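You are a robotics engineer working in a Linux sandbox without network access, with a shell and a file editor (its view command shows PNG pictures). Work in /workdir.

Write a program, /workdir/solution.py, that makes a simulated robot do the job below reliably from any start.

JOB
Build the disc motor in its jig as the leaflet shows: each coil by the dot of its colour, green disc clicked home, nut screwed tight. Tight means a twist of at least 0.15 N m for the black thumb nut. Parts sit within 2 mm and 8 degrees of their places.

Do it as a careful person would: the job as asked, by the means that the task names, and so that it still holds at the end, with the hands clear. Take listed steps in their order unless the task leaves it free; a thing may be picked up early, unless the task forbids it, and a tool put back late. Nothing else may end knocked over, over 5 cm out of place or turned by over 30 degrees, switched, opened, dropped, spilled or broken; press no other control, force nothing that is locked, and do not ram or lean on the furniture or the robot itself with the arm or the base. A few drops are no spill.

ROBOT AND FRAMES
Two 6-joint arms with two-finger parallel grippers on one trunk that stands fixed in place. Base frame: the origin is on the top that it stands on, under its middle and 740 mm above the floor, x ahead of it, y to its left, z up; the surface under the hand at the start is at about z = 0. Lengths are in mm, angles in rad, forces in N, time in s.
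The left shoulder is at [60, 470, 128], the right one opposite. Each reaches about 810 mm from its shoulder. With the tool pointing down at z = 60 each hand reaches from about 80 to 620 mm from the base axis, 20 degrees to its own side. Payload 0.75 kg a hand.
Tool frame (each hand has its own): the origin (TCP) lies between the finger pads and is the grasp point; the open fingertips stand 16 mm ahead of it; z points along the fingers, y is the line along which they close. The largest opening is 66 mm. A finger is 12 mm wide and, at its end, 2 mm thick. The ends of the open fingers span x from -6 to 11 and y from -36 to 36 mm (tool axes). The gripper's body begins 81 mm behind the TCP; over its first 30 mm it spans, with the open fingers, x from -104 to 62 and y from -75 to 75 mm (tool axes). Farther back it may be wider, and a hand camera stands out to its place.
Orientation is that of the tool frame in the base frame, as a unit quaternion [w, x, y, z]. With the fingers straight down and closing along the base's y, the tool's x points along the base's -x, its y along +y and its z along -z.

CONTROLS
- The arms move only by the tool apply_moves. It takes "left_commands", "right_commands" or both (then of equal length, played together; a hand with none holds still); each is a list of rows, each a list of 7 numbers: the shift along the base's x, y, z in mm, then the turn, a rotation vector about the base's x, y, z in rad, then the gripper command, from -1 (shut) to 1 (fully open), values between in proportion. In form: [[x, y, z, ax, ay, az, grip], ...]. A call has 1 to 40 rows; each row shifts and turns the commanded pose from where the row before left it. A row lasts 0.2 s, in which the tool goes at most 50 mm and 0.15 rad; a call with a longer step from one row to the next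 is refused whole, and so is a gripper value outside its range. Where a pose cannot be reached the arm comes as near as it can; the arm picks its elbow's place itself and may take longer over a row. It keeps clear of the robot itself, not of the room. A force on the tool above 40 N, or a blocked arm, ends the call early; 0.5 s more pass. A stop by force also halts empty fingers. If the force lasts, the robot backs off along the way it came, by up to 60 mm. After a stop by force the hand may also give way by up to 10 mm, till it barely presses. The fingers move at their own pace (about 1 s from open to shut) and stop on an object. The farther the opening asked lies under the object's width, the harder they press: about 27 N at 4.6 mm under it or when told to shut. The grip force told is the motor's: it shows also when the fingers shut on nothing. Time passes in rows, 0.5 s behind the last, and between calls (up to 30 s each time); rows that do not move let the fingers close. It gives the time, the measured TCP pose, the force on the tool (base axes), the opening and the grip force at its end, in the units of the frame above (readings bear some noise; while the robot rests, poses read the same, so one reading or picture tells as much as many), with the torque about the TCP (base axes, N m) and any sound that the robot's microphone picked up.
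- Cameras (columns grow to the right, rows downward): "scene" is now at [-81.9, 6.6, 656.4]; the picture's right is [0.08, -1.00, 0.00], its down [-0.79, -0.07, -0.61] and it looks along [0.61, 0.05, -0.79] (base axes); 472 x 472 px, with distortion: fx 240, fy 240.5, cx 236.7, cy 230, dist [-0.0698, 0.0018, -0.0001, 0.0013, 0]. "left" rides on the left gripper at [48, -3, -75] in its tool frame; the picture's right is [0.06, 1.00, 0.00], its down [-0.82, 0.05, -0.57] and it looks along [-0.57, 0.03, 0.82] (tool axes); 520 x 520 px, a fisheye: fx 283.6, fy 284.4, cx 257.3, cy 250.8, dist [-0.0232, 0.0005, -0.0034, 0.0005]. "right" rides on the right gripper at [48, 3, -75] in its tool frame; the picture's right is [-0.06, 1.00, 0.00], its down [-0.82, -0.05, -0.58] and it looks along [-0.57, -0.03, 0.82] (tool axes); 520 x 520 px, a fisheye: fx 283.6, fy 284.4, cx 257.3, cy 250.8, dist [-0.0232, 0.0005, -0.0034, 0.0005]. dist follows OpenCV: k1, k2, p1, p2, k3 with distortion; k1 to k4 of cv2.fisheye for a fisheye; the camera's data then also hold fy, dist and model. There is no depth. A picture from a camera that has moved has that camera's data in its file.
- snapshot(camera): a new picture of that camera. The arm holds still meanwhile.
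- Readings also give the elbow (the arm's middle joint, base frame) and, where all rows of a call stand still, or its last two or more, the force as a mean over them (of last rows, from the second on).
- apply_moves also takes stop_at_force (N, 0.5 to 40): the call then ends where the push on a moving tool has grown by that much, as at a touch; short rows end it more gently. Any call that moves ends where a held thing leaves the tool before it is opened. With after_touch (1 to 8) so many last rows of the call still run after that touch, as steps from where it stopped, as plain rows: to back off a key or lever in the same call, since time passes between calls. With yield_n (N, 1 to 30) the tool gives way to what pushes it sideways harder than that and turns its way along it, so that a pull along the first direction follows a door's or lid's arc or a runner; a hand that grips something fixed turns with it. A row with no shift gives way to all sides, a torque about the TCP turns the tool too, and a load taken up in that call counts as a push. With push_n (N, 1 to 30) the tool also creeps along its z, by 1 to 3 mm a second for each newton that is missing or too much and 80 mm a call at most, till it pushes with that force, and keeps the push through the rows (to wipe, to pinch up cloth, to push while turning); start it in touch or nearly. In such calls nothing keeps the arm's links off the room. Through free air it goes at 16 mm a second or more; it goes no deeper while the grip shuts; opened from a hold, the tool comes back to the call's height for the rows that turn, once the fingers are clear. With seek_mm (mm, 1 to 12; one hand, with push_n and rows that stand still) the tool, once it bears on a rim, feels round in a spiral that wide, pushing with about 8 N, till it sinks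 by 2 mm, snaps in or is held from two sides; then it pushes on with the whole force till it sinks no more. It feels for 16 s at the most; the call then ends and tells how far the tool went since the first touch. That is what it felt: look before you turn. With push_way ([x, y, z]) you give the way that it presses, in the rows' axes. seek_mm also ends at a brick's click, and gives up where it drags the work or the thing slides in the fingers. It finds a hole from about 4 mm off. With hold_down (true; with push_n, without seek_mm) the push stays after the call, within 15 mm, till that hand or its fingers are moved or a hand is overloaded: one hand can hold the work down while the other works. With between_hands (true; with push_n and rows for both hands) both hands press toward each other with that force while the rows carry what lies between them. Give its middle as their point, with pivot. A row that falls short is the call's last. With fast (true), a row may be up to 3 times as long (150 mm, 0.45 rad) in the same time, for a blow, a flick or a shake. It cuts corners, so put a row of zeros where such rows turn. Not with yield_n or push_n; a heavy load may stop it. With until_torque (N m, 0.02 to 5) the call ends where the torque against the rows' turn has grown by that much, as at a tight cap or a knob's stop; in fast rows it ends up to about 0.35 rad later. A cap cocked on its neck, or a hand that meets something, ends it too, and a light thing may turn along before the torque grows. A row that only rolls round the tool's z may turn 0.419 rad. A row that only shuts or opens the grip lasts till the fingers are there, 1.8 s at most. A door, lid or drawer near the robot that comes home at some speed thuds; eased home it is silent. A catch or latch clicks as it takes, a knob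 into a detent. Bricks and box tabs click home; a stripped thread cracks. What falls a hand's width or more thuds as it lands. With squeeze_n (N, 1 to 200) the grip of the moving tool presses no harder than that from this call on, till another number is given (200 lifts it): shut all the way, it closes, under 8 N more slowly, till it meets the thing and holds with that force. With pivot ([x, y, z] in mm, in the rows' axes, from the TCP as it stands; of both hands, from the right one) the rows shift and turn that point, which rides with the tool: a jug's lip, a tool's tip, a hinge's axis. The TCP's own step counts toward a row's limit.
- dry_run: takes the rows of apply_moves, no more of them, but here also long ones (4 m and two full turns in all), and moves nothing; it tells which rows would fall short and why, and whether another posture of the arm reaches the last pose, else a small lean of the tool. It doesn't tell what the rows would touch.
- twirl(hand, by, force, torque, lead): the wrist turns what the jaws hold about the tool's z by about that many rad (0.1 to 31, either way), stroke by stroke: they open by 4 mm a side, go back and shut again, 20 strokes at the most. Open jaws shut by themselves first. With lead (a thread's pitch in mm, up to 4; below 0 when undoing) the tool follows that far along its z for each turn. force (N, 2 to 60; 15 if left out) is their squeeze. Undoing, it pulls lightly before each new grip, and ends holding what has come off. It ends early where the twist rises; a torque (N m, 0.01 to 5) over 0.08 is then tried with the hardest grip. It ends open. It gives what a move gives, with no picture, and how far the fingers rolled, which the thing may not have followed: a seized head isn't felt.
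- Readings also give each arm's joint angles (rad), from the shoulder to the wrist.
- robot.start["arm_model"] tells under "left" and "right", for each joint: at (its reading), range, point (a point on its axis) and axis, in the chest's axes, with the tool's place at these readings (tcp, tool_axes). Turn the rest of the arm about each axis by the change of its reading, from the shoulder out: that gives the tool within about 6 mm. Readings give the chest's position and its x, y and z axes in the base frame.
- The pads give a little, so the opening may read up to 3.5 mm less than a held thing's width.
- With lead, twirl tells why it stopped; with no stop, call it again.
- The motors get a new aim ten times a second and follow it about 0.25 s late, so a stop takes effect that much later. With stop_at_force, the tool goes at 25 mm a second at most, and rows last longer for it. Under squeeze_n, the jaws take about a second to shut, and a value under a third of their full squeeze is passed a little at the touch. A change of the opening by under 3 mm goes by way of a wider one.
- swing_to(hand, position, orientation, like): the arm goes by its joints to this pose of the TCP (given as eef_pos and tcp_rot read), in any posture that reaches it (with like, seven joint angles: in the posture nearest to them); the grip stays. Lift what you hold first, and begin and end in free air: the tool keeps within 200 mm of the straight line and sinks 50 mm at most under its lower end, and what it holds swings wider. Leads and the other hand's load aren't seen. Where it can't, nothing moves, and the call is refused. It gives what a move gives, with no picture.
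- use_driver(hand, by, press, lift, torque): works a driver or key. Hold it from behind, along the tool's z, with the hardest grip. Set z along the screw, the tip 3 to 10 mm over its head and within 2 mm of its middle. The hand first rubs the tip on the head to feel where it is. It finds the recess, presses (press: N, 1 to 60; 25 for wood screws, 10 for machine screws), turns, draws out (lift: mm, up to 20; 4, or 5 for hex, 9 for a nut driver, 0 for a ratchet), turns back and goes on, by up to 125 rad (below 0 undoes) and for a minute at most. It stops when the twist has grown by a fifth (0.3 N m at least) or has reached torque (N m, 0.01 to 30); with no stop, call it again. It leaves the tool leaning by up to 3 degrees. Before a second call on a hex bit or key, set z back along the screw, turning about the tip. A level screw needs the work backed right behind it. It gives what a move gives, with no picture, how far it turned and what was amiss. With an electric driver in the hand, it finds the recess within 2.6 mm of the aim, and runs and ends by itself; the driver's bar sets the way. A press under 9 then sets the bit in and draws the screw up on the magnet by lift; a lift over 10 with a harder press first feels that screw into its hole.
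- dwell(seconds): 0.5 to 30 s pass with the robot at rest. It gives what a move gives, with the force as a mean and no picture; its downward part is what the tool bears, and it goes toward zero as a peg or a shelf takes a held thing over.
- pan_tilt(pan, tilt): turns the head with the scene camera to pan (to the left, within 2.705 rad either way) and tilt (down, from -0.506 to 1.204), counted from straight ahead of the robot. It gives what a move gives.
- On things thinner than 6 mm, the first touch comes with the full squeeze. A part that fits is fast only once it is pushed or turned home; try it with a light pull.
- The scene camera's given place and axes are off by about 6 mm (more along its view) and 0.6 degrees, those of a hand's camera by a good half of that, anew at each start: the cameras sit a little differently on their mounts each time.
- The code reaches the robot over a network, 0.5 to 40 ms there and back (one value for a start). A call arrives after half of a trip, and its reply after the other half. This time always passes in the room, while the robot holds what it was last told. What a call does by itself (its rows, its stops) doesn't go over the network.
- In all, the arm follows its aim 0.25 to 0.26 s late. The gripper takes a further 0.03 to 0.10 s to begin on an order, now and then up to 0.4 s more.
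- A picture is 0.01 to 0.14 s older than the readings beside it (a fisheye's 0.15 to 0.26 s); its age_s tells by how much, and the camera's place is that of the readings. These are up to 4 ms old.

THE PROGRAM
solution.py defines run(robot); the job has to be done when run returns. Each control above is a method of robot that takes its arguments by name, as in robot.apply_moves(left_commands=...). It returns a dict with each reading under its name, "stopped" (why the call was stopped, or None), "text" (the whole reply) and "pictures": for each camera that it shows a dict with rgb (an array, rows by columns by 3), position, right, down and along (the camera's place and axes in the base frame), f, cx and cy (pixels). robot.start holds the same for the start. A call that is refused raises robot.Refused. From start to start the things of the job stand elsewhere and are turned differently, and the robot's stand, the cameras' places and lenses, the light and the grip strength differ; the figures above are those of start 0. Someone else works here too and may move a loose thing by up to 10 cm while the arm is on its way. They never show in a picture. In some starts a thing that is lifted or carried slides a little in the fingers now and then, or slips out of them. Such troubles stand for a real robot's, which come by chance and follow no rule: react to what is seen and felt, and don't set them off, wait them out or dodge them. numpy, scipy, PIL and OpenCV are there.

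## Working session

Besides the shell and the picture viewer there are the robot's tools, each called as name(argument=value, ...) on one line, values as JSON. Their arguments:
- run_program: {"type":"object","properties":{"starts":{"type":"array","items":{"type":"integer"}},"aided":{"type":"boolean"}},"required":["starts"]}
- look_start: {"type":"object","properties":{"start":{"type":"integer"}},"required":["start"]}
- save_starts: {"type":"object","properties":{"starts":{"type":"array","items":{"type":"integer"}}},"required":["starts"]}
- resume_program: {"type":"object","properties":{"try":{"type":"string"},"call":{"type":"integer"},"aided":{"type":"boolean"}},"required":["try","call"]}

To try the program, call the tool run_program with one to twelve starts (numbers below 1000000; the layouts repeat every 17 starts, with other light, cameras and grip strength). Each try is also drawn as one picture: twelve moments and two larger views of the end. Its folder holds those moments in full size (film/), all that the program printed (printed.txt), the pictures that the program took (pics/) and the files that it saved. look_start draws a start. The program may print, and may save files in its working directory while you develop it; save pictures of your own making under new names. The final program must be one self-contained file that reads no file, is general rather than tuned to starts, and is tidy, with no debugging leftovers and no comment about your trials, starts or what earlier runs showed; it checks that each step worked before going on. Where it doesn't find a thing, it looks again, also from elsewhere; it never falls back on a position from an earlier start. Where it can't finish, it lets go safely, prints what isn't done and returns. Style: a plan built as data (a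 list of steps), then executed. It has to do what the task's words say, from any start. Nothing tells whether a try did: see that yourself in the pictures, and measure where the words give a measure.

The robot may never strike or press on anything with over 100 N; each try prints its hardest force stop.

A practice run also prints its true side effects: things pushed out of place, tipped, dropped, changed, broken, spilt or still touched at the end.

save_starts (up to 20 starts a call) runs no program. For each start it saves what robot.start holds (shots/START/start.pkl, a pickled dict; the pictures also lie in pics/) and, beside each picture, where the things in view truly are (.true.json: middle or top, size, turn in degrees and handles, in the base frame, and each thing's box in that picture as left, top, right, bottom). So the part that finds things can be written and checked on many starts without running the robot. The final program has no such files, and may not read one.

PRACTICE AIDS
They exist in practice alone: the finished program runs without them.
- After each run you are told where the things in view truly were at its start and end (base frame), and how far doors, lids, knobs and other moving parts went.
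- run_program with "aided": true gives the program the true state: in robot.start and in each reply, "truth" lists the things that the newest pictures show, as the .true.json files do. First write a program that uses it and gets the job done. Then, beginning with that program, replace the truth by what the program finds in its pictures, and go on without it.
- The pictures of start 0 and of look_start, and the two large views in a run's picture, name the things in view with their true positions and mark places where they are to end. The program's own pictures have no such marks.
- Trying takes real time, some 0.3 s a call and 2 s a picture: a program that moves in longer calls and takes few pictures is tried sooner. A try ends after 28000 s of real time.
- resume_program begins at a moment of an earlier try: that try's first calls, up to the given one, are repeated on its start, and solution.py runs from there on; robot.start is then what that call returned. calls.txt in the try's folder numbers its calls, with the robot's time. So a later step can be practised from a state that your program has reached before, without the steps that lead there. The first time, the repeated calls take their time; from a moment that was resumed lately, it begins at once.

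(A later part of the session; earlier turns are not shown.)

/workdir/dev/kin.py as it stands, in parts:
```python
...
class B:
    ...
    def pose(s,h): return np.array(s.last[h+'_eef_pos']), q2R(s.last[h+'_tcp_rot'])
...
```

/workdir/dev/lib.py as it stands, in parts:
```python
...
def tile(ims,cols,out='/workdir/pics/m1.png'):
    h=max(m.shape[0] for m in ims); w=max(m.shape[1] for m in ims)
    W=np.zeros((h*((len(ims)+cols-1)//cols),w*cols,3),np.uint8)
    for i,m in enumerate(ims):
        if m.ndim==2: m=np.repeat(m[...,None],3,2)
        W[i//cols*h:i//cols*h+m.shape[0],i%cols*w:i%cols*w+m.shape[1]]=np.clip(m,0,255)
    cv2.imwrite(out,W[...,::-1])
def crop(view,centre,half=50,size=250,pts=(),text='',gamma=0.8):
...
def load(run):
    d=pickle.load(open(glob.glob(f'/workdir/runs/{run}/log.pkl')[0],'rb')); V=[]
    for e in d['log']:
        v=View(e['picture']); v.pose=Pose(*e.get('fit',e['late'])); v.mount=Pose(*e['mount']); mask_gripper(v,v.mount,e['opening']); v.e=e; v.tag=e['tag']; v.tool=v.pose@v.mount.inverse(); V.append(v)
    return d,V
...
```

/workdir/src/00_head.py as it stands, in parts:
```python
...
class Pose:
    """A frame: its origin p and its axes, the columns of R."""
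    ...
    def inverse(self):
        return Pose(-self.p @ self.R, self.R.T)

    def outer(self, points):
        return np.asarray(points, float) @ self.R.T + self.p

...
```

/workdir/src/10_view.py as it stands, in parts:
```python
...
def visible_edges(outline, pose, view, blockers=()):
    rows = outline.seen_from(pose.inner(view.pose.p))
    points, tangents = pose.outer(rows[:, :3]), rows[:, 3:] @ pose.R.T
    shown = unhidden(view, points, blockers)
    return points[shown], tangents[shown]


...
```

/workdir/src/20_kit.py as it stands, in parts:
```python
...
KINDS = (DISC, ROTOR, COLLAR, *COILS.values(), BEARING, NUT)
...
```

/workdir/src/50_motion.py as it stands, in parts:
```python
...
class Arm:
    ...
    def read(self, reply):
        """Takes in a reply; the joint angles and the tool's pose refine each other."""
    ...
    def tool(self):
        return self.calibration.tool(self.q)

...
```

run_program(starts=[0,1,2,4,6,8,11,12], aided=true)

```text
start 0: the program ran to its end; ended at 2088 s after 765 calls; force stops 0; side effects: none; picture: runs/026_start0/film.png
truly, at the start (base frame, mm): red motor coil middle [470.0, 120.0, 25.0], turned 106.0 degrees; yellow motor coil middle [316.0, 190.0, 25.0], turned -45.0 degrees; blue motor coil middle [359.0, 145.0, 25.0], turned -90.0 degrees; red motor coil middle [359.0, 205.0, 25.0], turned -90.0 degrees; yellow motor coil middle [261.0, 52.0, 25.0], turned -68.0 degrees; blue motor coil middle [403.0, 206.0, 25.0], turned -55.0 degrees; steel thrust bearing middle [248.0, 160.0, 20.0], turned -72.0 degrees; motor rotor middle [452.0, -204.0, 32.0], turned -172.0 degrees; brass collar middle [508.0, 195.0, 11.0], turned 18.0 degrees; green contact disc middle [251.0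, -198.0, 22.0], turned -105.0 degrees; black thumb nut middle [452.0, 278.0, 22.0], turned -38.0 degrees; grey work shirt middle [338.0, -421.0, 46.0], its own corners (two of the hem, then the upper outer ends) [[433.0, -463.0, 2.0], [404.0, -445.0, 2.0], [435.0, -382.0, 31.0], [433.0, -394.0, 4.0]], the middle of its top edge [280.0, -399.0, 80.0], 12% lying open; blue work shirt middle [326.0, 488.0, 44.0], its own corners (two of the hem, then the upper outer ends) [[233.0, 480.0, 3.0], [336.0, 505.0, 2.0], [245.0, 364.0, 12.0], [258.0, 547.0, 1.0]], the middle of its top edge [434.0, 456.0, 5.0], 12% lying open; motor stator middle [359.0, 25.0, 58.0], turned -90.0 degrees; motor board middle [359.0, 25.0, 12.0], turned -90.0 degrees; motor leaflet middle [629.0, 25.0, 133.0], turned -90.0 degrees
truly, at the end (base frame, mm): red motor coil middle [359.0, -15.0, 35.0], turned 90.0 degrees; yellow motor coil middle [316.0, 190.0, 25.0], turned -45.0 degrees; blue motor coil middle [359.0, 145.0, 25.0], turned -90.0 degrees; red motor coil middle [149.0, -76.0, 10.0], turned -105.0 degrees; yellow motor coil middle [261.0, 52.0, 25.0], turned -68.0 degrees; blue motor coil middle [403.0, 206.0, 25.0], turned -55.0 degrees; steel thrust bearing middle [248.0, 160.0, 20.0], turned -72.0 degrees; motor rotor middle [451.0, -204.0, 32.0], turned -172.0 degrees; brass collar middle [510.0, 195.0, 5.0], turned 15.0 degrees; green contact disc middle [251.0, -198.0, 22.0], turned -105.0 degrees; black thumb nut middle [452.0, 278.0, 22.0], turned -38.0 degrees; grey work shirt middle [338.0, -421.0, 46.0], its own corners (two of the hem, then the upper outer ends) [[433.0, -463.0, 2.0], [404.0, -445.0, 2.0], [435.0, -382.0, 31.0], [433.0, -394.0, 4.0]], the middle of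 its top edge [280.0, -399.0, 80.0], 12% lying open; blue work shirt middle [326.0, 488.0, 44.0], its own corners (two of the hem, then the upper outer ends) [[233.0, 480.0, 3.0], [336.0, 505.0, 2.0], [245.0, 364.0, 12.0], [258.0, 547.0, 1.0]], the middle of its top edge [434.0, 456.0, 5.0], 12% lying open
Stopped at the red coil: it does not go down to its seat.
Not done: red coil, yellow coil, blue coil, red coil, yellow coil, blue coil, green disc, bearing, rotor, collar, nut
5528 s; 63 SETBACK it is not on its seat; 109 SETBACK it does not go down to its seat; 163 SETBACK it does not go down to its seat; 214 SETBACK it does not go down to its seat; 264 SETBACK it does not go down to its seat; 314 SETBACK it does not go down to its seat; 367 SETBACK it does not go down to its seat; 430 SETBACK it does not go down to its seat; 483 SETBACK it does not go down to its seat; 541 SETBACK it does not go down to its seat; 596 SETBACK it does not go down to its seat; 647 SETBACK it does not go down to its seat; 698 SETBACK it does not go down to its seat; 754 SETBACK it does not go down to its seat ; seeks 79

start 1: the program ran to its end; ended at 985 s after 517 calls; force stops 0; side effects: none; picture: runs/026_start1/film.png
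truly, at the start (base frame, mm): red motor coil middle [429.0, 45.0, 25.0], turned -90.0 degrees; yellow motor coil middle [250.0, 120.0, 25.0], turned 80.0 degrees; blue motor coil middle [383.0, 58.0, 25.0], turned -108.0 degrees; red motor coil middle [308.0, 138.0, 25.0], turned 105.0 degrees; yellow motor coil middle [231.0, 9.0, 25.0], turned -82.0 degrees; blue motor coil middle [429.0, 105.0, 25.0], turned -90.0 degrees; steel thrust bearing middle [404.0, 209.0, 12.0], turned -174.0 degrees; motor rotor middle [366.0, -245.0, 33.0], turned 94.0 degrees; brass collar middle [521.0, -32.0, 5.0], turned -166.0 degrees; green contact disc middle [189.0, -260.0, 16.0], turned -139.0 degrees; black thumb nut middle [447.0, 219.0, 7.0], turned 6.0 degrees; motor stator middle [359.0, -75.0, 58.0], turned -90.0 degrees; motor board middle [359.0, -75.0, 12.0], turned -90.0 degrees; blue work shirt middle [326.0, 388.0, 44.0], its own corners (two of the hem, then the upper outer ends) [[233.0, 380.0, 3.0], [336.0, 405.0, 2.0], [245.0, 264.0, 12.0], [258.0, 447.0, 1.0]], the middle of its top edge [434.0, 356.0, 5.0], 12% lying open; motor leaflet middle [629.0, -75.0, 133.0], turned -90.0 degrees; grey work shirt middle [338.0, -521.0, 46.0], its own corners (two of the hem, then the upper outer ends) [[433.0, -563.0, 2.0], [404.0, -545.0, 2.0], [435.0, -482.0, 31.0], [433.0, -494.0, 4.0]], the middle of its top edge [280.0, -499.0, 80.0], 12% lying open
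truly, at the end (base frame, mm): red motor coil middle [360.0, -114.0, 35.0], turned -91.0 degrees; yellow motor coil middle [325.0, -54.0, 35.0], turned 150.0 degrees; blue motor coil middle [325.0, -95.0, 35.0], turned -150.0 degrees; yellow motor coil middle [394.0, -95.0, 35.0], turned 150.0 degrees; motor rotor middle [359.0, -74.0, 65.0], turned 66.0 degrees; brass collar middle [360.0, -75.0, 87.0], turned -133.0 degrees; green contact disc middle [360.0, -75.0, 51.0], turned -50.0 degrees; black thumb nut middle [360.0, -75.0, 99.0], turned -10.0 degrees; blue work shirt middle [326.0, 388.0, 44.0], its own corners (two of the hem, then the upper outer ends) [[233.0, 380.0, 3.0], [336.0, 405.0, 2.0], [245.0, 264.0, 12.0], [258.0, 447.0, 1.0]], the middle of its top edge [434.0, 356.0, 5.0], 12% lying open; grey work shirt middle [338.0, -521.0, 46.0], its own corners (two of the hem, then the upper outer ends) [[433.0, -563.0, 2.0], [404.0, -545.0, 2.0], [435.0, -482.0, 31.0], [433.0, -494.0, 4.0]], the middle of its top edge [280.0, -499.0, 80.0], 12% lying open; motor stator middle [360.0, -75.0, 58.0], turned -90.0 degrees; motor board middle [359.0, -75.0, 12.0], turned -90.0 degrees
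The motor is built and its nut is tight.
1862 s; 161 SETBACK it is not on its seat; 288 SETBACK it slid in the fingers; 311 SETBACK it slid in the fingers ; seeks 6

start 2: the program ran to its end; ended at 431 s after 204 calls; force stops 0; side effects: none; picture: runs/026_start2/film.png
truly, at the start (base frame, mm): red motor coil middle [407.0, 62.0, 25.0], turned -13.0 degrees; yellow motor coil middle [302.0, 82.0, 25.0], turned 94.0 degrees; blue motor coil middle [329.0, 33.0, 25.0], turned -170.0 degrees; red motor coil middle [330.0, 124.0, 25.0], turned 95.0 degrees; yellow motor coil middle [196.0, 47.0, 12.0], turned -100.0 degrees; blue motor coil middle [429.0, 105.0, 25.0], turned -90.0 degrees; steel thrust bearing middle [204.0, -140.0, 5.0], turned 62.0 degrees; motor rotor middle [456.0, -307.0, 32.0], turned -87.0 degrees; brass collar middle [202.0, -9.0, 5.0], turned 146.0 degrees; green contact disc middle [287.0, -240.0, 22.0], turned -90.0 degrees; black thumb nut middle [429.0, 170.0, 22.0], turned -90.0 degrees; motor stator middle [359.0, -75.0, 58.0], turned -90.0 degrees; motor board middle [359.0, -75.0, 12.0], turned -90.0 degrees; blue work shirt middle [325.0, 388.0, 44.0], its own corners (two of the hem, then the upper outer ends) [[233.0, 380.0, 3.0], [336.0, 406.0, 2.0], [245.0, 264.0, 12.0], [258.0, 447.0, 1.0]], the middle of its top edge [434.0, 356.0, 5.0], 12% lying open; motor leaflet middle [626.0, -7.0, 133.0], turned -91.0 degrees; grey work shirt middle [338.0, -521.0, 46.0], its own corners (two of the hem, then the upper outer ends) [[433.0, -563.0, 2.0], [404.0, -545.0, 2.0], [435.0, -481.0, 31.0], [433.0, -494.0, 4.0]], the middle of its top edge [280.0, -499.0, 80.0], 12% lying open
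truly, at the end (base frame, mm): red motor coil middle [359.0, -35.0, 35.0], turned -90.0 degrees; yellow motor coil middle [394.0, -95.0, 35.0], turned 150.0 degrees; blue motor coil middle [394.0, -55.0, 35.0], turned 31.0 degrees; red motor coil middle [359.0, -114.0, 35.0], turned 90.0 degrees; yellow motor coil middle [205.0, 28.0, 10.0], turned -115.0 degrees; blue motor coil middle [429.0, 105.0, 25.0], turned -90.0 degrees; steel thrust bearing middle [204.0, -140.0, 5.0], turned 62.0 degrees; motor rotor middle [456.0, -307.0, 32.0], turned -87.0 degrees; brass collar middle [202.0, -9.0, 5.0], turned 146.0 degrees; green contact disc middle [287.0, -240.0, 22.0], turned -90.0 degrees; black thumb nut middle [429.0, 170.0, 22.0], turned -90.0 degrees; blue work shirt middle [325.0, 388.0, 44.0], its own corners (two of the hem, then the upper outer ends) [[233.0, 380.0, 3.0], [336.0, 406.0, 2.0], [245.0, 264.0, 12.0], [258.0, 447.0, 1.0]], the middle of its top edge [434.0, 356.0, 5.0], 12% lying open; grey work shirt middle [338.0, -521.0, 46.0], its own corners (two of the hem, then the upper outer ends) [[433.0, -563.0, 2.0], [404.0, -545.0, 2.0], [435.0, -481.0, 31.0], [433.0, -494.0, 4.0]], the middle of its top edge [280.0, -499.0, 80.0], 12% lying open; motor stator middle [359.0, -75.0, 58.0], turned -90.0 degrees; motor board middle [359.0, -75.0, 12.0], turned -90.0 degrees
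Stopped at the yellow coil: there is no way to take it as it lies.
Not done: yellow coil, blue coil, green disc, bearing, rotor, collar, nut
982 s; 177 SETBACK it is no longer where it was seen; 179 SETBACK there is no way to take it as it lies; 181 SETBACK there is no way to take it as it lies; 183 SETBACK there is no way to take it as it lies; 185 SETBACK there is no way to take it as it lies; 187 SETBACK there is no way to take it as it lies; 189 SETBACK there is no way to take it as it lies; 191 SETBACK there is no way to take it as it lies; 193 SETBACK there is no way to take it as it lies; 195 SETBACK there is no way to take it as it lies; 197 SETBACK there is no way to take it as it lies; 199 SETBACK there is no way to take it as it lies; 201 SETBACK there is no way to take it as it lies ; seeks 3

start 4: the program ran to its end; ended at 622 s after 328 calls; force stops 0; side effects: none; picture: runs/026_start4/film.png
truly, at the start (base frame, mm): red motor coil middle [393.0, 59.0, 25.0], turned 73.0 degrees; yellow motor coil middle [199.0, 126.0, 25.0], turned -18.0 degrees; blue motor coil middle [309.0, 45.0, 25.0], turned -90.0 degrees; red motor coil middle [268.0, 179.0, 25.0], turned 159.0 degrees; yellow motor coil middle [154.0, 41.0, 16.0], turned -179.0 degrees; blue motor coil middle [398.0, 108.0, 25.0], turned -18.0 degrees; steel thrust bearing middle [140.0, -140.0, 5.0], turned -13.0 degrees; motor rotor middle [375.0, -303.0, 33.0], turned -164.0 degrees; brass collar middle [249.0, 95.0, 20.0], turned -6.0 degrees; green contact disc middle [192.0, -285.0, 22.0], turned -69.0 degrees; black thumb nut middle [352.0, 237.0, 7.0], turned 15.0 degrees; motor stator middle [309.0, -75.0, 58.0], turned -90.0 degrees; motor board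 middle [309.0, -75.0, 12.0], turned -90.0 degrees; motor leaflet middle [575.0, -86.0, 133.0], turned -92.0 degrees; blue work shirt middle [276.0, 388.0, 44.0], its own corners (two of the hem, then the upper outer ends) [[183.0, 380.0, 3.0], [286.0, 406.0, 2.0], [195.0, 264.0, 12.0], [208.0, 447.0, 1.0]], the middle of its top edge [384.0, 356.0, 5.0], 12% lying open
truly, at the end (base frame, mm): red motor coil middle [309.0, -115.0, 35.0], turned 90.0 degrees; yellow motor coil middle [343.0, -96.0, 35.0], turned -30.0 degrees; blue motor coil middle [343.0, -55.0, 35.0], turned 30.0 degrees; red motor coil middle [308.0, -36.0, 35.0], turned 90.0 degrees; yellow motor coil middle [154.0, 53.0, 10.0], turned 47.0 degrees; blue motor coil middle [398.0, 108.0, 25.0], turned -18.0 degrees; steel thrust bearing middle [140.0, -140.0, 5.0], turned -13.0 degrees; motor rotor middle [375.0, -303.0, 33.0], turned -164.0 degrees; brass collar middle [249.0, 95.0, 20.0], turned -6.0 degrees; green contact disc middle [192.0, -285.0, 22.0], turned -69.0 degrees; black thumb nut middle [352.0, 237.0, 7.0], turned 15.0 degrees; blue work shirt middle [276.0, 388.0, 44.0], its own corners (two of the hem, then the upper outer ends) [[183.0, 380.0, 3.0], [286.0, 406.0, 2.0], [195.0, 264.0, 12.0], [208.0, 447.0, 1.0]], the middle of its top edge [384.0, 356.0, 5.0], 12% lying open; grey work shirt middle [288.0, -521.0, 46.0], its own corners (two of the hem, then the upper outer ends) [[383.0, -563.0, 2.0], [354.0, -545.0, 2.0], [385.0, -481.0, 31.0], [383.0, -494.0, 4.0]], the middle of its top edge [230.0, -499.0, 80.0], 12% lying open; motor stator middle [309.0, -75.0, 58.0], turned -90.0 degrees; motor board middle [309.0, -75.0, 12.0], turned -90.0 degrees
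Stopped at the yellow coil: there is no way to take it as it lies.
Not done: yellow coil, blue coil, green disc, bearing, rotor, collar, nut
1187 s; 190 SETBACK the fingers do not get down beside it; 207 SETBACK there is no way to go on with it as it; 229 SETBACK there is no way to go on with it as it; 249 SETBACK it is no longer where it was seen; 267 SETBACK the left arm was stopped on its way; 277 SETBACK there is no way to take it as it lies; 283 SETBACK there is no way to take it as it lies; 289 SETBACK there is no way to take it as it lies; 295 SETBACK there is no way to take it as it lies; 301 SETBACK there is no way to take it as it lies; 307 SETBACK there is no way to take it as it lies; 313 SETBACK there is no way to take it as it lies; 319 SETBACK there is no way to take it as it lies; 325 SETBACK there is no way to take it as it lies ; seeks 2

start 6: the program ran to its end; ended at 963 s after 537 calls; force stops 0; side effects: none; picture: runs/026_start6/film.png
truly, at the start (base frame, mm): red motor coil middle [429.0, 45.0, 25.0], turned -90.0 degrees; yellow motor coil middle [322.0, 92.0, 25.0], turned -58.0 degrees; blue motor coil middle [359.0, 45.0, 25.0], turned -90.0 degrees; red motor coil middle [382.0, 125.0, 25.0], turned -14.0 degrees; yellow motor coil middle [235.0, 60.0, 25.0], turned 4.0 degrees; blue motor coil middle [472.0, 84.0, 25.0], turned -170.0 degrees; steel thrust bearing middle [233.0, 193.0, 20.0], turned 71.0 degrees; motor rotor middle [195.0, -34.0, 27.0], turned 78.0 degrees; brass collar middle [518.0, 204.0, 5.0], turned 122.0 degrees; green contact disc middle [337.0, -269.0, 22.0], turned -147.0 degrees; black thumb nut middle [461.0, 153.0, 22.0], turned -172.0 degrees; motor stator middle [359.0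, -75.0, 58.0], turned -90.0 degrees; motor board middle [359.0, -75.0, 12.0], turned -90.0 degrees; blue work shirt middle [325.0, 388.0, 44.0], its own corners (two of the hem, then the upper outer ends) [[233.0, 380.0, 3.0], [336.0, 406.0, 2.0], [245.0, 264.0, 12.0], [258.0, 447.0, 1.0]], the middle of its top edge [434.0, 356.0, 5.0], 12% lying open; motor leaflet middle [615.0, -104.0, 133.0], turned -90.0 degrees
truly, at the end (base frame, mm): red motor coil middle [360.0, -114.0, 35.0], turned -90.0 degrees; yellow motor coil middle [394.0, -94.0, 35.0], turned -30.0 degrees; blue motor coil middle [325.0, -95.0, 35.0], turned -149.0 degrees; yellow motor coil middle [325.0, -55.0, 35.0], turned 151.0 degrees; motor rotor middle [360.0, -74.0, 65.0], turned 15.0 degrees; brass collar middle [359.0, -74.0, 87.0], turned 62.0 degrees; green contact disc middle [360.0, -74.0, 51.0], turned -131.0 degrees; black thumb nut middle [360.0, -74.0, 99.0], turned 119.0 degrees; blue work shirt middle [325.0, 388.0, 44.0], its own corners (two of the hem, then the upper outer ends) [[233.0, 380.0, 3.0], [336.0, 406.0, 2.0], [245.0, 264.0, 12.0], [258.0, 447.0, 1.0]], the middle of its top edge [434.0, 356.0, 5.0], 12% lying open; grey work shirt middle [338.0, -521.0, 46.0], its own corners (two of the hem, then the upper outer ends) [[433.0, -563.0, 2.0], [404.0, -545.0, 2.0], [435.0, -481.0, 31.0], [433.0, -494.0, 4.0]], the middle of its top edge [280.0, -499.0, 80.0], 12% lying open; motor stator middle [360.0, -74.0, 58.0], turned -90.0 degrees; motor board middle [359.0, -75.0, 12.0], turned -90.0 degrees
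The motor is built and its nut is tight.
1833 s; 84 SETBACK it slid in the fingers; 95 SETBACK it is no longer where it was seen; 185 SETBACK there is no way to go on with it as it; 342 SETBACK it slid in the fingers; 406 SETBACK there is no way to go on with it as it ; seeks 5

start 8: the program ran to its end; ended at 399 s after 235 calls; force stops 0; side effects: shirt grey is still touched; picture: runs/026_start8/film.png
truly, at the start (base frame, mm): red motor coil middle [408.0, 106.0, 25.0], turned 178.0 degrees; yellow motor coil middle [205.0, 178.0, 25.0], turned -41.0 degrees; blue motor coil middle [321.0, 133.0, 25.0], turned 77.0 degrees; red motor coil middle [300.0, 239.0, 25.0], turned -67.0 degrees; yellow motor coil middle [264.0, 136.0, 25.0], turned 151.0 degrees; blue motor coil middle [414.0, 226.0, 25.0], turned 34.0 degrees; steel thrust bearing middle [291.0, 311.0, 12.0], turned -31.0 degrees; motor rotor middle [381.0, -140.0, 32.0], turned -90.0 degrees; brass collar middle [144.0, 148.0, 5.0], turned 66.0 degrees; green contact disc middle [223.0, -211.0, 22.0], turned 6.0 degrees; black thumb nut middle [336.0, 334.0, 7.0], turned -159.0 degrees; grey work shirt middle [322.0, -420.0, 55.0], its own corners (two of the hem, then the upper outer ends) [[383.0, -463.0, 2.0], [354.0, -445.0, 2.0], [402.0, -358.0, 20.0], [383.0, -394.0, 1.0]], the middle of its top edge [321.0, -367.0, 75.0], 12% lying open; blue work shirt middle [276.0, 488.0, 44.0], its own corners (two of the hem, then the upper outer ends) [[183.0, 480.0, 3.0], [286.0, 505.0, 2.0], [195.0, 364.0, 12.0], [208.0, 547.0, 1.0]], the middle of its top edge [384.0, 456.0, 5.0], 12% lying open; motor stator middle [309.0, 25.0, 58.0], turned -90.0 degrees; motor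 board middle [309.0, 25.0, 12.0], turned -90.0 degrees
truly, at the end (base frame, mm): red motor coil middle [309.0, -15.0, 35.0], turned 90.0 degrees; yellow motor coil middle [344.0, 5.0, 35.0], turned 150.0 degrees; blue motor coil middle [344.0, 45.0, 35.0], turned -150.0 degrees; red motor coil middle [310.0, 65.0, 35.0], turned -90.0 degrees; yellow motor coil middle [275.0, 45.0, 35.0], turned 150.0 degrees; blue motor coil middle [275.0, 5.0, 35.0], turned 31.0 degrees; steel thrust bearing middle [291.0, 311.0, 12.0], turned -32.0 degrees; motor rotor middle [381.0, -140.0, 32.0], turned -90.0 degrees; brass collar middle [144.0, 148.0, 5.0], turned 66.0 degrees; green contact disc middle [223.0, -211.0, 22.0], turned 6.0 degrees; black thumb nut middle [336.0, 334.0, 7.0], turned -159.0 degrees; grey work shirt middle [322.0, -420.0, 55.0], its own corners (two of the hem, then the upper outer ends) [[383.0, -463.0, 2.0], [354.0, -445.0, 2.0], [402.0, -358.0, 20.0], [383.0, -394.0, 1.0]], the middle of its top edge [323.0, -364.0, 78.0], 12% lying open; blue work shirt middle [276.0, 488.0, 44.0], its own corners (two of the hem, then the upper outer ends) [[183.0, 480.0, 3.0], [286.0, 505.0, 2.0], [195.0, 364.0, 12.0], [208.0, 547.0, 1.0]], the middle of its top edge [384.0, 456.0, 5.0], 12% lying open
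Stopped at the green disc: there is no way to take it as it lies.
Not done: green disc, bearing, rotor, collar, nut
3684 s; 87 SETBACK there is no way to go on with it as it ; 198 SETBACK there is no way to take it as it lies; 200 SETBACK there is no way to take it as it lies; 206 SETBACK there is no way to take it as it lies; 212 SETBACK there is no way to take it as it lies; 214 SETBACK there is no way to take it as it lies; 216 SETBACK there is no way to take it as it lies; 218 SETBACK there is no way to take it as it lies; 220 SETBACK there is no way to take it as it lies; 222 SETBACK there is no way to take it as it lies; 224 SETBACK there is no way to take it as it lies; 226 SETBACK there is no way to take it as it lies; 228 SETBACK there is no way to take it as it lies; 230 SETBACK there is no way to take it as it lies; 232 SETBACK there is no way to take it as it lies ; seeks 3

start 11: the program ran to its end; ended at 1097 s after 594 calls; force stops 0; side effects: motor stator was pushed out of place; picture: runs/026_start11/film.png
truly, at the start (base frame, mm): red motor coil middle [462.0, -41.0, 25.0], turned 4.0 degrees; yellow motor coil middle [289.0, 105.0, 25.0], turned -90.0 degrees; blue motor coil middle [359.0, 45.0, 25.0], turned -90.0 degrees; red motor coil middle [359.0, 105.0, 25.0], turned -90.0 degrees; yellow motor coil middle [197.0, -1.0, 13.0], turned -83.0 degrees; blue motor coil middle [451.0, 60.0, 25.0], turned 51.0 degrees; steel thrust bearing middle [191.0, 60.0, 5.0], turned 56.0 degrees; motor rotor middle [433.0, -254.0, 34.0], turned 11.0 degrees; brass collar middle [333.0, 147.0, 20.0], turned -2.0 degrees; green contact disc middle [250.0, -299.0, 22.0], turned -173.0 degrees; black thumb nut middle [459.0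, 169.0, 22.0], turned -5.0 degrees; motor stator middle [359.0, -75.0, 58.0], turned -90.0 degrees; motor board middle [359.0, -75.0, 12.0], turned -90.0 degrees; blue work shirt middle [326.0, 388.0, 44.0], its own corners (two of the hem, then the upper outer ends) [[233.0, 380.0, 3.0], [336.0, 405.0, 2.0], [245.0, 264.0, 12.0], [258.0, 447.0, 1.0]], the middle of its top edge [434.0, 356.0, 5.0], 12% lying open; motor leaflet middle [619.0, -78.0, 133.0], turned -90.0 degrees; grey work shirt middle [338.0, -521.0, 46.0], its own corners (two of the hem, then the upper outer ends) [[433.0, -563.0, 2.0], [404.0, -545.0, 2.0], [435.0, -482.0, 31.0], [433.0, -494.0, 4.0]], the middle of its top edge [280.0, -499.0, 80.0], 12% lying open
truly, at the end (base frame, mm): red motor coil middle [149.0, -120.0, 20.0], turned 101.0 degrees; yellow motor coil middle [180.0, -94.0, 20.0], turned -20.0 degrees; blue motor coil middle [112.0, -106.0, 20.0], turned 40.0 degrees; motor rotor middle [143.0, -80.0, 50.0], turned 71.0 degrees; green contact disc middle [143.0, -81.0, 36.0], turned -57.0 degrees; black thumb nut middle [143.0, -81.0, 84.0], turned -15.0 degrees; blue work shirt middle [326.0, 388.0, 44.0], its own corners (two of the hem, then the upper outer ends) [[233.0, 380.0, 3.0], [336.0, 405.0, 2.0], [245.0, 264.0, 12.0], [258.0, 447.0, 1.0]], the middle of its top edge [434.0, 356.0, 5.0], 12% lying open; grey work shirt middle [338.0, -521.0, 46.0], its own corners (two of the hem, then the upper outer ends) [[433.0, -563.0, 2.0], [404.0, -545.0, 2.0], [435.0, -482.0, 31.0], [433.0, -494.0, 4.0]], the middle of its top edge [280.0, -499.0, 80.0], 12% lying open; motor board middle [359.0, -75.0, 12.0], turned -90.0 degrees
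Stopped at the nut: no loose nut is to be seen.
Not done: nut
1976 s; 287 SETBACK it slid in the fingers; 328 SETBACK it is no longer where it was seen; 467 SETBACK it is not on its seat; 523 SETBACK it is no longer where it was seen ; seeks 1

start 12: the program ran to its end; ended at 814 s after 439 calls; force stops 0; side effects: none; picture: runs/026_start12/film.png
truly, at the start (base frame, mm): red motor coil middle [460.0, 83.0, 25.0], turned -177.0 degrees; yellow motor coil middle [277.0, 139.0, 25.0], turned -163.0 degrees; blue motor coil middle [359.0, 95.0, 25.0], turned -90.0 degrees; red motor coil middle [371.0, 168.0, 25.0], turned 34.0 degrees; yellow motor coil middle [255.0, 75.0, 25.0], turned -169.0 degrees; blue motor coil middle [429.0, 155.0, 25.0], turned -90.0 degrees; steel thrust bearing middle [483.0, 304.0, 5.0], turned 16.0 degrees; motor rotor middle [444.0, -184.0, 34.0], turned 156.0 degrees; brass collar middle [229.0, 136.0, 20.0], turned -23.0 degrees; green contact disc middle [232.0, -246.0, 22.0], turned 27.0 degrees; black thumb nut middle [462.0, 204.0, 22.0], turned -157.0 degrees; blue work shirt middle [325.0, 438.0, 44.0], its own corners (two of the hem, then the upper outer ends) [[233.0, 430.0, 3.0], [336.0, 456.0, 2.0], [245.0, 314.0, 12.0], [258.0, 497.0, 1.0]], the middle of its top edge [434.0, 406.0, 5.0], 12% lying open; motor stator middle [359.0, -25.0, 58.0], turned -90.0 degrees; motor board middle [359.0, -25.0, 12.0], turned -90.0 degrees; motor leaflet middle [629.0, -25.0, 133.0], turned -90.0 degrees
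truly, at the end (base frame, mm): red motor coil middle [359.0, -66.0, 35.0], turned 91.0 degrees; yellow motor coil middle [324.0, -6.0, 35.0], turned 150.0 degrees; blue motor coil middle [324.0, -45.0, 35.0], turned -150.0 degrees; red motor coil middle [358.0, 14.0, 35.0], turned -90.0 degrees; yellow motor coil middle [393.0, -45.0, 35.0], turned -30.0 degrees; motor rotor middle [358.0, -26.0, 65.0], turned -174.0 degrees; brass collar middle [359.0, -26.0, 87.0], turned 20.0 degrees; green contact disc middle [359.0, -25.0, 51.0], turned 163.0 degrees; black thumb nut middle [359.0, -25.0, 99.0], turned 121.0 degrees; blue work shirt middle [325.0, 438.0, 44.0], its own corners (two of the hem, then the upper outer ends) [[233.0, 430.0, 3.0], [336.0, 456.0, 2.0], [245.0, 314.0, 12.0], [258.0, 497.0, 1.0]], the middle of its top edge [434.0, 406.0, 5.0], 12% lying open; grey work shirt middle [338.0, -471.0, 46.0], its own corners (two of the hem, then the upper outer ends) [[433.0, -513.0, 2.0], [404.0, -495.0, 2.0], [435.0, -431.0, 31.0], [433.0, -444.0, 4.0]], the middle of its top edge [280.0, -449.0, 80.0], 12% lying open
The motor is built and its nut is tight.
1562 s;  ; seeks 6
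```

```bash
cd /workdir && cat > dev/n.sh <<'E'
#!/bin/bash
awk -v a=$2 -v b=$3 '$1>=a && $1<=b' /workdir/runs/$1/notes.txt | grep -v -E "^ *sight" | sed 's/ | stopped in row.*//; s/the \(left\|right\) tool went since the first touch//' | cut -c1-${4:-150}
E
chmod +x dev/n.sh; dev/n.sh 026_start0 41 92; echo; dev/n.sh 026_start1 150 182; echo; dev/n.sh 026_start11 455 470; echo;  grep -E "twirl|centred|PROBE" runs/026_start12/notes.txt | cut -c1-260; grep -E "PROBE 0|torque" runs/026_start{1,6,11}/notes.txt | cut -c1-260
```

```text
  41 seen collar [151.7 168.7  11.3] 46.18 0.67
  41 seen yellow coil [-43.  165.   25.1] 0.12 0.77
  41 seen nut [ 92.5 253.5  21.9] 0.36 0.63
  41 STEP red coil 241
  41 == red coil left 0.76 slant 12.0 True [111.3  93.7  24.1] [  0. -40.  25.]
  43 hover [-0.1  2.   0.9 -0.4  0.   0.6] 0.73
  46 at part [-0.2  0.2 -0.5  0.1  0.1 -0.2]
  49 held [-0.5 -0.1 -0.3 -0.   0.3  0.2] 0.78 22.9
  51 held [-0.1  0.  -0.1  0.  -0.3  0. ] 0.76 22.9
  55 settled [-0.3  0.2 22.8 -0.5  0.6 -0.3]
  55    at [-0.3  0.2 22.8 -0.5  0.6 -0.3]
  56    at [ 0.9 -0.6 16.8 -0.5  0.6 -0.3]
  57 SEEK : [0.5, -0.3, 0.1]
  57    at [ 1.2 -1.   0.7 -0.9  1.3 -0.3]
  59 held [-0. -0. -0.  0. -0.  0.] 0.0 22.9
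  59    at [ 1.2 -0.8  0.6 -0.8  1.2 -0.8]
  63 check [ 2.  -0.4  5.3 -0.3  0.2  0.4] 0.44
  63 SETBACK it is not on its seat
  65 == red coil left 0.9 slant 12.0 True [ -0.1 180.3  25.4] [  0. -40.  25.]
  67 hover [ 0.6  0.1  0.   0.1  0.1 -0.1] 0.76
  73 at part [ 0.   0.7 -0.7 -0.3  0.4 -0.3]
  76 held [ 0.5  0.1 -0.5 -0.   0.   0.3] 0.84 22.9
  78 held [-0.2  0.1  1.1  0.1  0.6 -0.2] 0.8 22.9
  82 settled [ 0.5 -0.1 22.6 -0.8  0.1  0.1]
  82    at [ 0.5 -0.1 22.6 -0.8  0.1  0.1]
  83    at [ 2.8 -1.1 18.4 -0.8 -0.3  0.1]
  84 SEEK : [2.9, -5.3, 0.0]
  84    at [ 5.8 -6.7 18.6 -1.8 -0.6 -0.1]
  85 SEEK : [4.7, -2.3, -0.1]
  85    at [10.4 -8.9 18.4 -1.6 -0.6 -0.5]
  88 held [-0.1  0.1 -1.6 -0.  -0.2  0.4] 0.77 22.9

  150 held [-0.1  0.   0.4 -0.   0.2 -0.1] 0.78 22.8
  153 settled [-0.3  0.1 22.4 -0.5  0.3 -0.3]
  153    at [-0.3  0.1 22.4 -0.5  0.3 -0.3]
  154    at [ 0.4 -0.5 16.8 -0.7  0.7  0. ]
  155 SEEK : [-1.4, 0.9, -0.1]
  155    at [-0.8 -0.4  0.3 -2.1 -0.8  1.8]
  157 held [-0.1  0.1 -0.2  0.   0.7 -0. ] 0.79 23.1
  157    at [-0.7 -0.4  0.4 -1.4 -0.6  2.2]
  161 check [-1.1 -0.4  9.8  0.1 -1.   0.1] 0.65
  161 SETBACK it is not on its seat
  178 seen red coil [ 0.4 40.9 34.3] 0.32 0.55
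  178 seen red coil [ 0.4 40.8 34.3] 0.31 0.55
  180 seen red coil [ 0.4 40.8 34.8] 0.46 0.64
  182 == red coil left 0.99 slant 24.0 True [ 0.4 40.8 34.8] [ 0. 40. 25.]

  463 PROBE 0 -1 -23:0.12 -31:0.17 -40:0.18 -58:0.16 -66:0.29 -73:0.32 -92:0.34 -98:0.33 -148:0.34 -202:0.29 -250:0.30 -305:0.25 -350:0.20 -401:0.14
  467 check [ 0.3 -2.1  4.8  0.  -0.   0. ] 0.62
  467 SETBACK it is not on its seat

  351 twirl fingers rolled: 4.992 | strokes: 4 [ 0.1  1.8 98.4] 1.51 41.4 579.3 2.55
  357 centred [-1.9  0.  95.9] 593.7
  358 twirl fingers rolled: 4.992 | strokes: 2 [ 0.3 -0.4 96.4] 0.69 42.0 603.8 2.5
  364 centred [-0.7  0.1 95.5] 618.2
  365 twirl fingers rolled: 4.992 | strokes: 2 [-0.6 -1.7 96.1] 1.37 41.4 628.9 2.5
  373 centred [-0.2 -0.  94.2] 644.5
  374 twirl fingers rolled: 4.992 | strokes: 2 [-0.5 -1.6 95.5] 1.7 42.0 654.5 2.52
  380 centred [-0.4  0.2 94.8] 669.1
  381 twirl fingers rolled: 4.992 | strokes: 2 [-0.1  1.1 96.4] 1.53 41.4 679.5 2.5
  384 centred [-0.2 -0.1 91.5] 691.4
  385 twirl fingers rolled: 4.992 | strokes: 2 [-1.1 -1.1 90.8] 0.85 42.0 701.7 2.5
  391 centred [-0.3  0.1 91.8] 716.4
  392 twirl fingers rolled: 4.992 | strokes: 2 [-0.6 -1.8 90.9] 1.14 41.4 726.6 2.5
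  396 centred [-1.5 -0.1 91.9] 739.6
  397 twirl fingers rolled: 4.992 | strokes: 2 [ 4.3  4.7 99.4] 0.11 42.6 750.7 2.51
  401 centred [-1.1  0.  88.6] 763.6
  402 twirl fingers rolled: 0.017 | strokes: 2 | stopped: the twist at the wrist rose to the torque asked for [-2.8  2.  88.9] 1.01 41.4 777.1 -1.79
  413 PROBE 48 1 -10:-0.01 2:-0.08 12:-0.03 24:-0.07 35:-0.05 49:-0.05
  419 PROBE 48 -1 44:0.04 38:0.09 23:0.07 7:0.04 2:0.02 -14:0.06
  434 PROBE 0 -1 -19:0.32 -24:0.27 -38:0.24 -49:0.28 -65:0.27 -79:0.24 -94:0.25 -101:0.19 -152:0.21 -206:0.12 -248:0.26 -295:0.37 -347:0.33 -396:0.31
runs/026_start1/notes.txt:  481 twirl fingers rolled: 3.491 | strokes: 4 | stopped: the twist at the wrist rose to the torque asked for [-3.9  2.2 93.7] 0.36 66.0 951.1 1.36
runs/026_start1/notes.txt:  512 PROBE 0 -1 -14:0.26 -30:0.32 -38:0.33 -49:0.34 -66:0.32 -75:0.30 -94:0.32 -96:0.35 -145:0.33 -199:0.32 -250:0.29 -300:0.26 -351:0.21 -401:0.22
runs/026_start6/notes.txt:  501 twirl fingers rolled: 4.102 | strokes: 3 | stopped: the twist at the wrist rose to the torque asked for [-1.7  0.3 96.6] 0.34 65.9 930.5 0.66
runs/026_start6/notes.txt:  532 PROBE 0 -1 3:0.02 -5:0.14 -17:0.12 -31:0.15 -42:0.16 -51:0.15 -72:0.16 -79:0.22 -127:0.28 -173:0.36 -225:0.33 -278:0.28 -323:0.25 -380:0.24
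runs/026_start11/notes.txt:  432 twirl fingers rolled: 3.822 | strokes: 3 | stopped: the twist at the wrist rose to the torque asked for [-5.5 -3.3 87.1] 2.17 65.4 783.1 0.51
runs/026_start11/notes.txt:  463 PROBE 0 -1 -23:0.12 -31:0.17 -40:0.18 -58:0.16 -66:0.29 -73:0.32 -92:0.34 -98:0.33 -148:0.34 -202:0.29 -250:0.30 -305:0.25 -350:0.20 -401:0.14
```

```bash
cd /workdir && cat > dev/v1.py <<'E'
"""v1.py RUN call call ... RUN call ...: crops with the logged hold drawn; call+'f' for the full picture"""
exec(open('/workdir/dev/lib.py').read())
ims=[]
K={k.name:k for k in KINDS}
for c in sys.argv[1:]:
    if '_' in c: d,V=load(c); continue
    v=[v for v in V if v.e['call']==int(c.rstrip('f'))][0]; v.pose=Pose(*v.e['pose']); v.tool=v.pose@v.mount.inverse()
    if 'hold' not in v.e or 'f' in c: ims.append(crop(v,(260,200),200,400,text=c)); continue
    k=K[v.e['kind']]; P=v.tool@Pose(*v.e['hold'])
    ims.append(crop(v,P.outer(k.middle),80 if k.small else 170,400,[visible_edges(k.outline,P,v)[0]],c))
tile(ims,min(len(ims),3))
E
python dev/v1.py 026_start0 59 63 026_start1 161 026_start2 177 179 026_start4 207; dev/n.sh 026_start2 20 45 | grep seen; dev/n.sh 026_start2 168 183; echo; dev/n.sh 026_start4 168 277 | grep -v "   at"
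```

```text
  26 seen green disc [ -72.2 -166.3   22.2] 0.49 0.59
  28 seen green disc [ -70.6 -166.4   21.6] 0.79 0.63
  28 seen rotor [  97.6 -233.3   32.4] 0.4 0.64
  30 seen bearing [-155.1  -65.     4.9] 0.26 0.77
  35 seen collar [-157.4   64.3    3.6] 0.09 0.73
  35 seen red coil [-29.1 198.4  24.7] 0.36 0.69
  35 seen yellow coil [-160.3  120.2   11.4] 89.95 0.46
  35 seen blue coil [-29.9 106.9  24.3] 0.45 0.66
  35 seen nut [ 68.1 244.3  21.7] 0.22 0.57
  37 seen red coil [ 48.  136.8  24.5] 0.31 0.64
  37 seen yellow coil [-57.  156.8  25. ] 0.48 0.55
  37 seen blue coil [ 69.9 180.1  24.7] 0.1 0.6
  39 seen yellow coil [-57.7 155.   24.4] 0.51 0.59
  39 seen yellow coil [-57.8 155.1  24.5] 0.47 0.59
  41 seen yellow coil [-57.4 156.6  24.5] 0.38 0.68
  41 seen nut [ 69.2 245.3  21.7] 0.34 0.67
  172 down [ 36.7   6.1  21.   -1.2   6.  -28.1]
  175 == yellow coil left 18.77 slant 66.0 False [-171.4   91.4   12. ] [-110.   70.   15.]
  177 hover [ 2.7 -6.8 -0.1  0.8 -0.3 -1.7] 0.13
  177 SETBACK it is no longer where it was seen
  179 seen yellow coil [-153.9  103.1    9.5] 0.22 0.67
  179 SETBACK there is no way to take it as it lies
  181 seen yellow coil [-153.6  102.9    9.4] 0.41 0.68
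  181 SETBACK there is no way to take it as it lies
  183 seen yellow coil [-153.7  103.     9.5] 0.52 0.69
  183 SETBACK there is no way to take it as it lies

  168 == yellow coil right 2.03 slant 3.57 True [-154.5  115.4   16.8] [-34.6  20.   25. ]
  171 hover [ 0.1 -0.2 -0.9  0.6 -1.1  0.4] 0.72
  190 at part [ 0.1  5.2 43.7  0.5  0.6 -0.4]
  190 SETBACK the fingers do not get down beside it
  193 seen yellow coil [-155.1  115.2   16.7] 37.91 0.68
  195 seen yellow coil [-154.4  115.5   17.3] 37.92 0.7
  197 == yellow coil right 2.24 slant 3.92 True [-154.4  115.5   17.3] [-34.6  20.   25. ]
  200 hover [-0.4  0.6 -1.5  3.3 -1.7  2.2] 0.71
  204 at part [ 0.1  0.1 -0.7  0.4 -0.   0.6]
  207 held [ 0.3 -0.2 -0.4 -0.1 -0.1  2. ] 0.79 22.8
  207 SETBACK there is no way to go on with it as it is held
  209 held [ 0.2  0.  -0.2 -0.1  0.3 -0.1] 0.82 22.8
  211 held [-0.2 -0.   0.1 -0.  -0.2  0. ] 0.79 22.8
  214 down [ 0.1  2.3 -0.1  0.7  0.1  0.8]
  217 == yellow coil right 1.87 slant 2.28 True [-154.9  117.7   15.7] [-34.6  20.   25. ]
  219 hover [ 0.7  1.1  0.  -1.4 -2.8  0.8] 0.71
  226 at part [ 1.8  1.9 -0.4 -0.   0.8  0.8]
  229 held [ 0.5  1.6 -1.9 -1.1  4.3 -3.3] 0.7 22.8
  229 SETBACK there is no way to go on with it as it is held
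  231 held [ 0.   0.  -0.3 -0.1 -0.3 -0.1] 0.76 22.8
  233 held [ 0.1  0.  -0.4 -0.1 -0.3 -0.1] 0.77 22.8
  243 down [ 5.4  1.2 19.4  0.9 -0.1 -0.4]
  246 == yellow coil left 11.21 slant 66.4 False [-149.2  120.1   15.4] [-110.   80.   15.]
  249 hover [-3.3  3.6  0.1  1.3 -2.9 -3.3] 0.22
  249 SETBACK it is no longer where it was seen
  251 seen yellow coil [-185.8  116.8    9.3] 179.66 0.6
  253 seen yellow coil [-185.9  117.1    9.5] 179.56 0.56
  255 seen yellow coil [-185.7  117.2    9.8] 179.34 0.62
  255 == yellow coil left 11.85 slant 155.36 False [-185.7  117.2    9.8] [-110.   70.   27.]
  257 hover [ 0.3  0.2 -0.2  0.   0.1 -1.7] 0.6
  263 at part [-0.6 -1.5  0.9 -0.6 -0.1 -0. ]
  266 held [ 0.7 -0.2 -0.1 -0.  -0.   0.3] 0.79 24.8
  267 SETBACK the left arm was stopped on its way
  273 seen yellow coil [-155.6  126.2    9.4] 179.64 0.59
  275 seen yellow coil [-155.4  127.    10. ] 179.76 0.56
  277 SETBACK there is no way to take it as it lies
```

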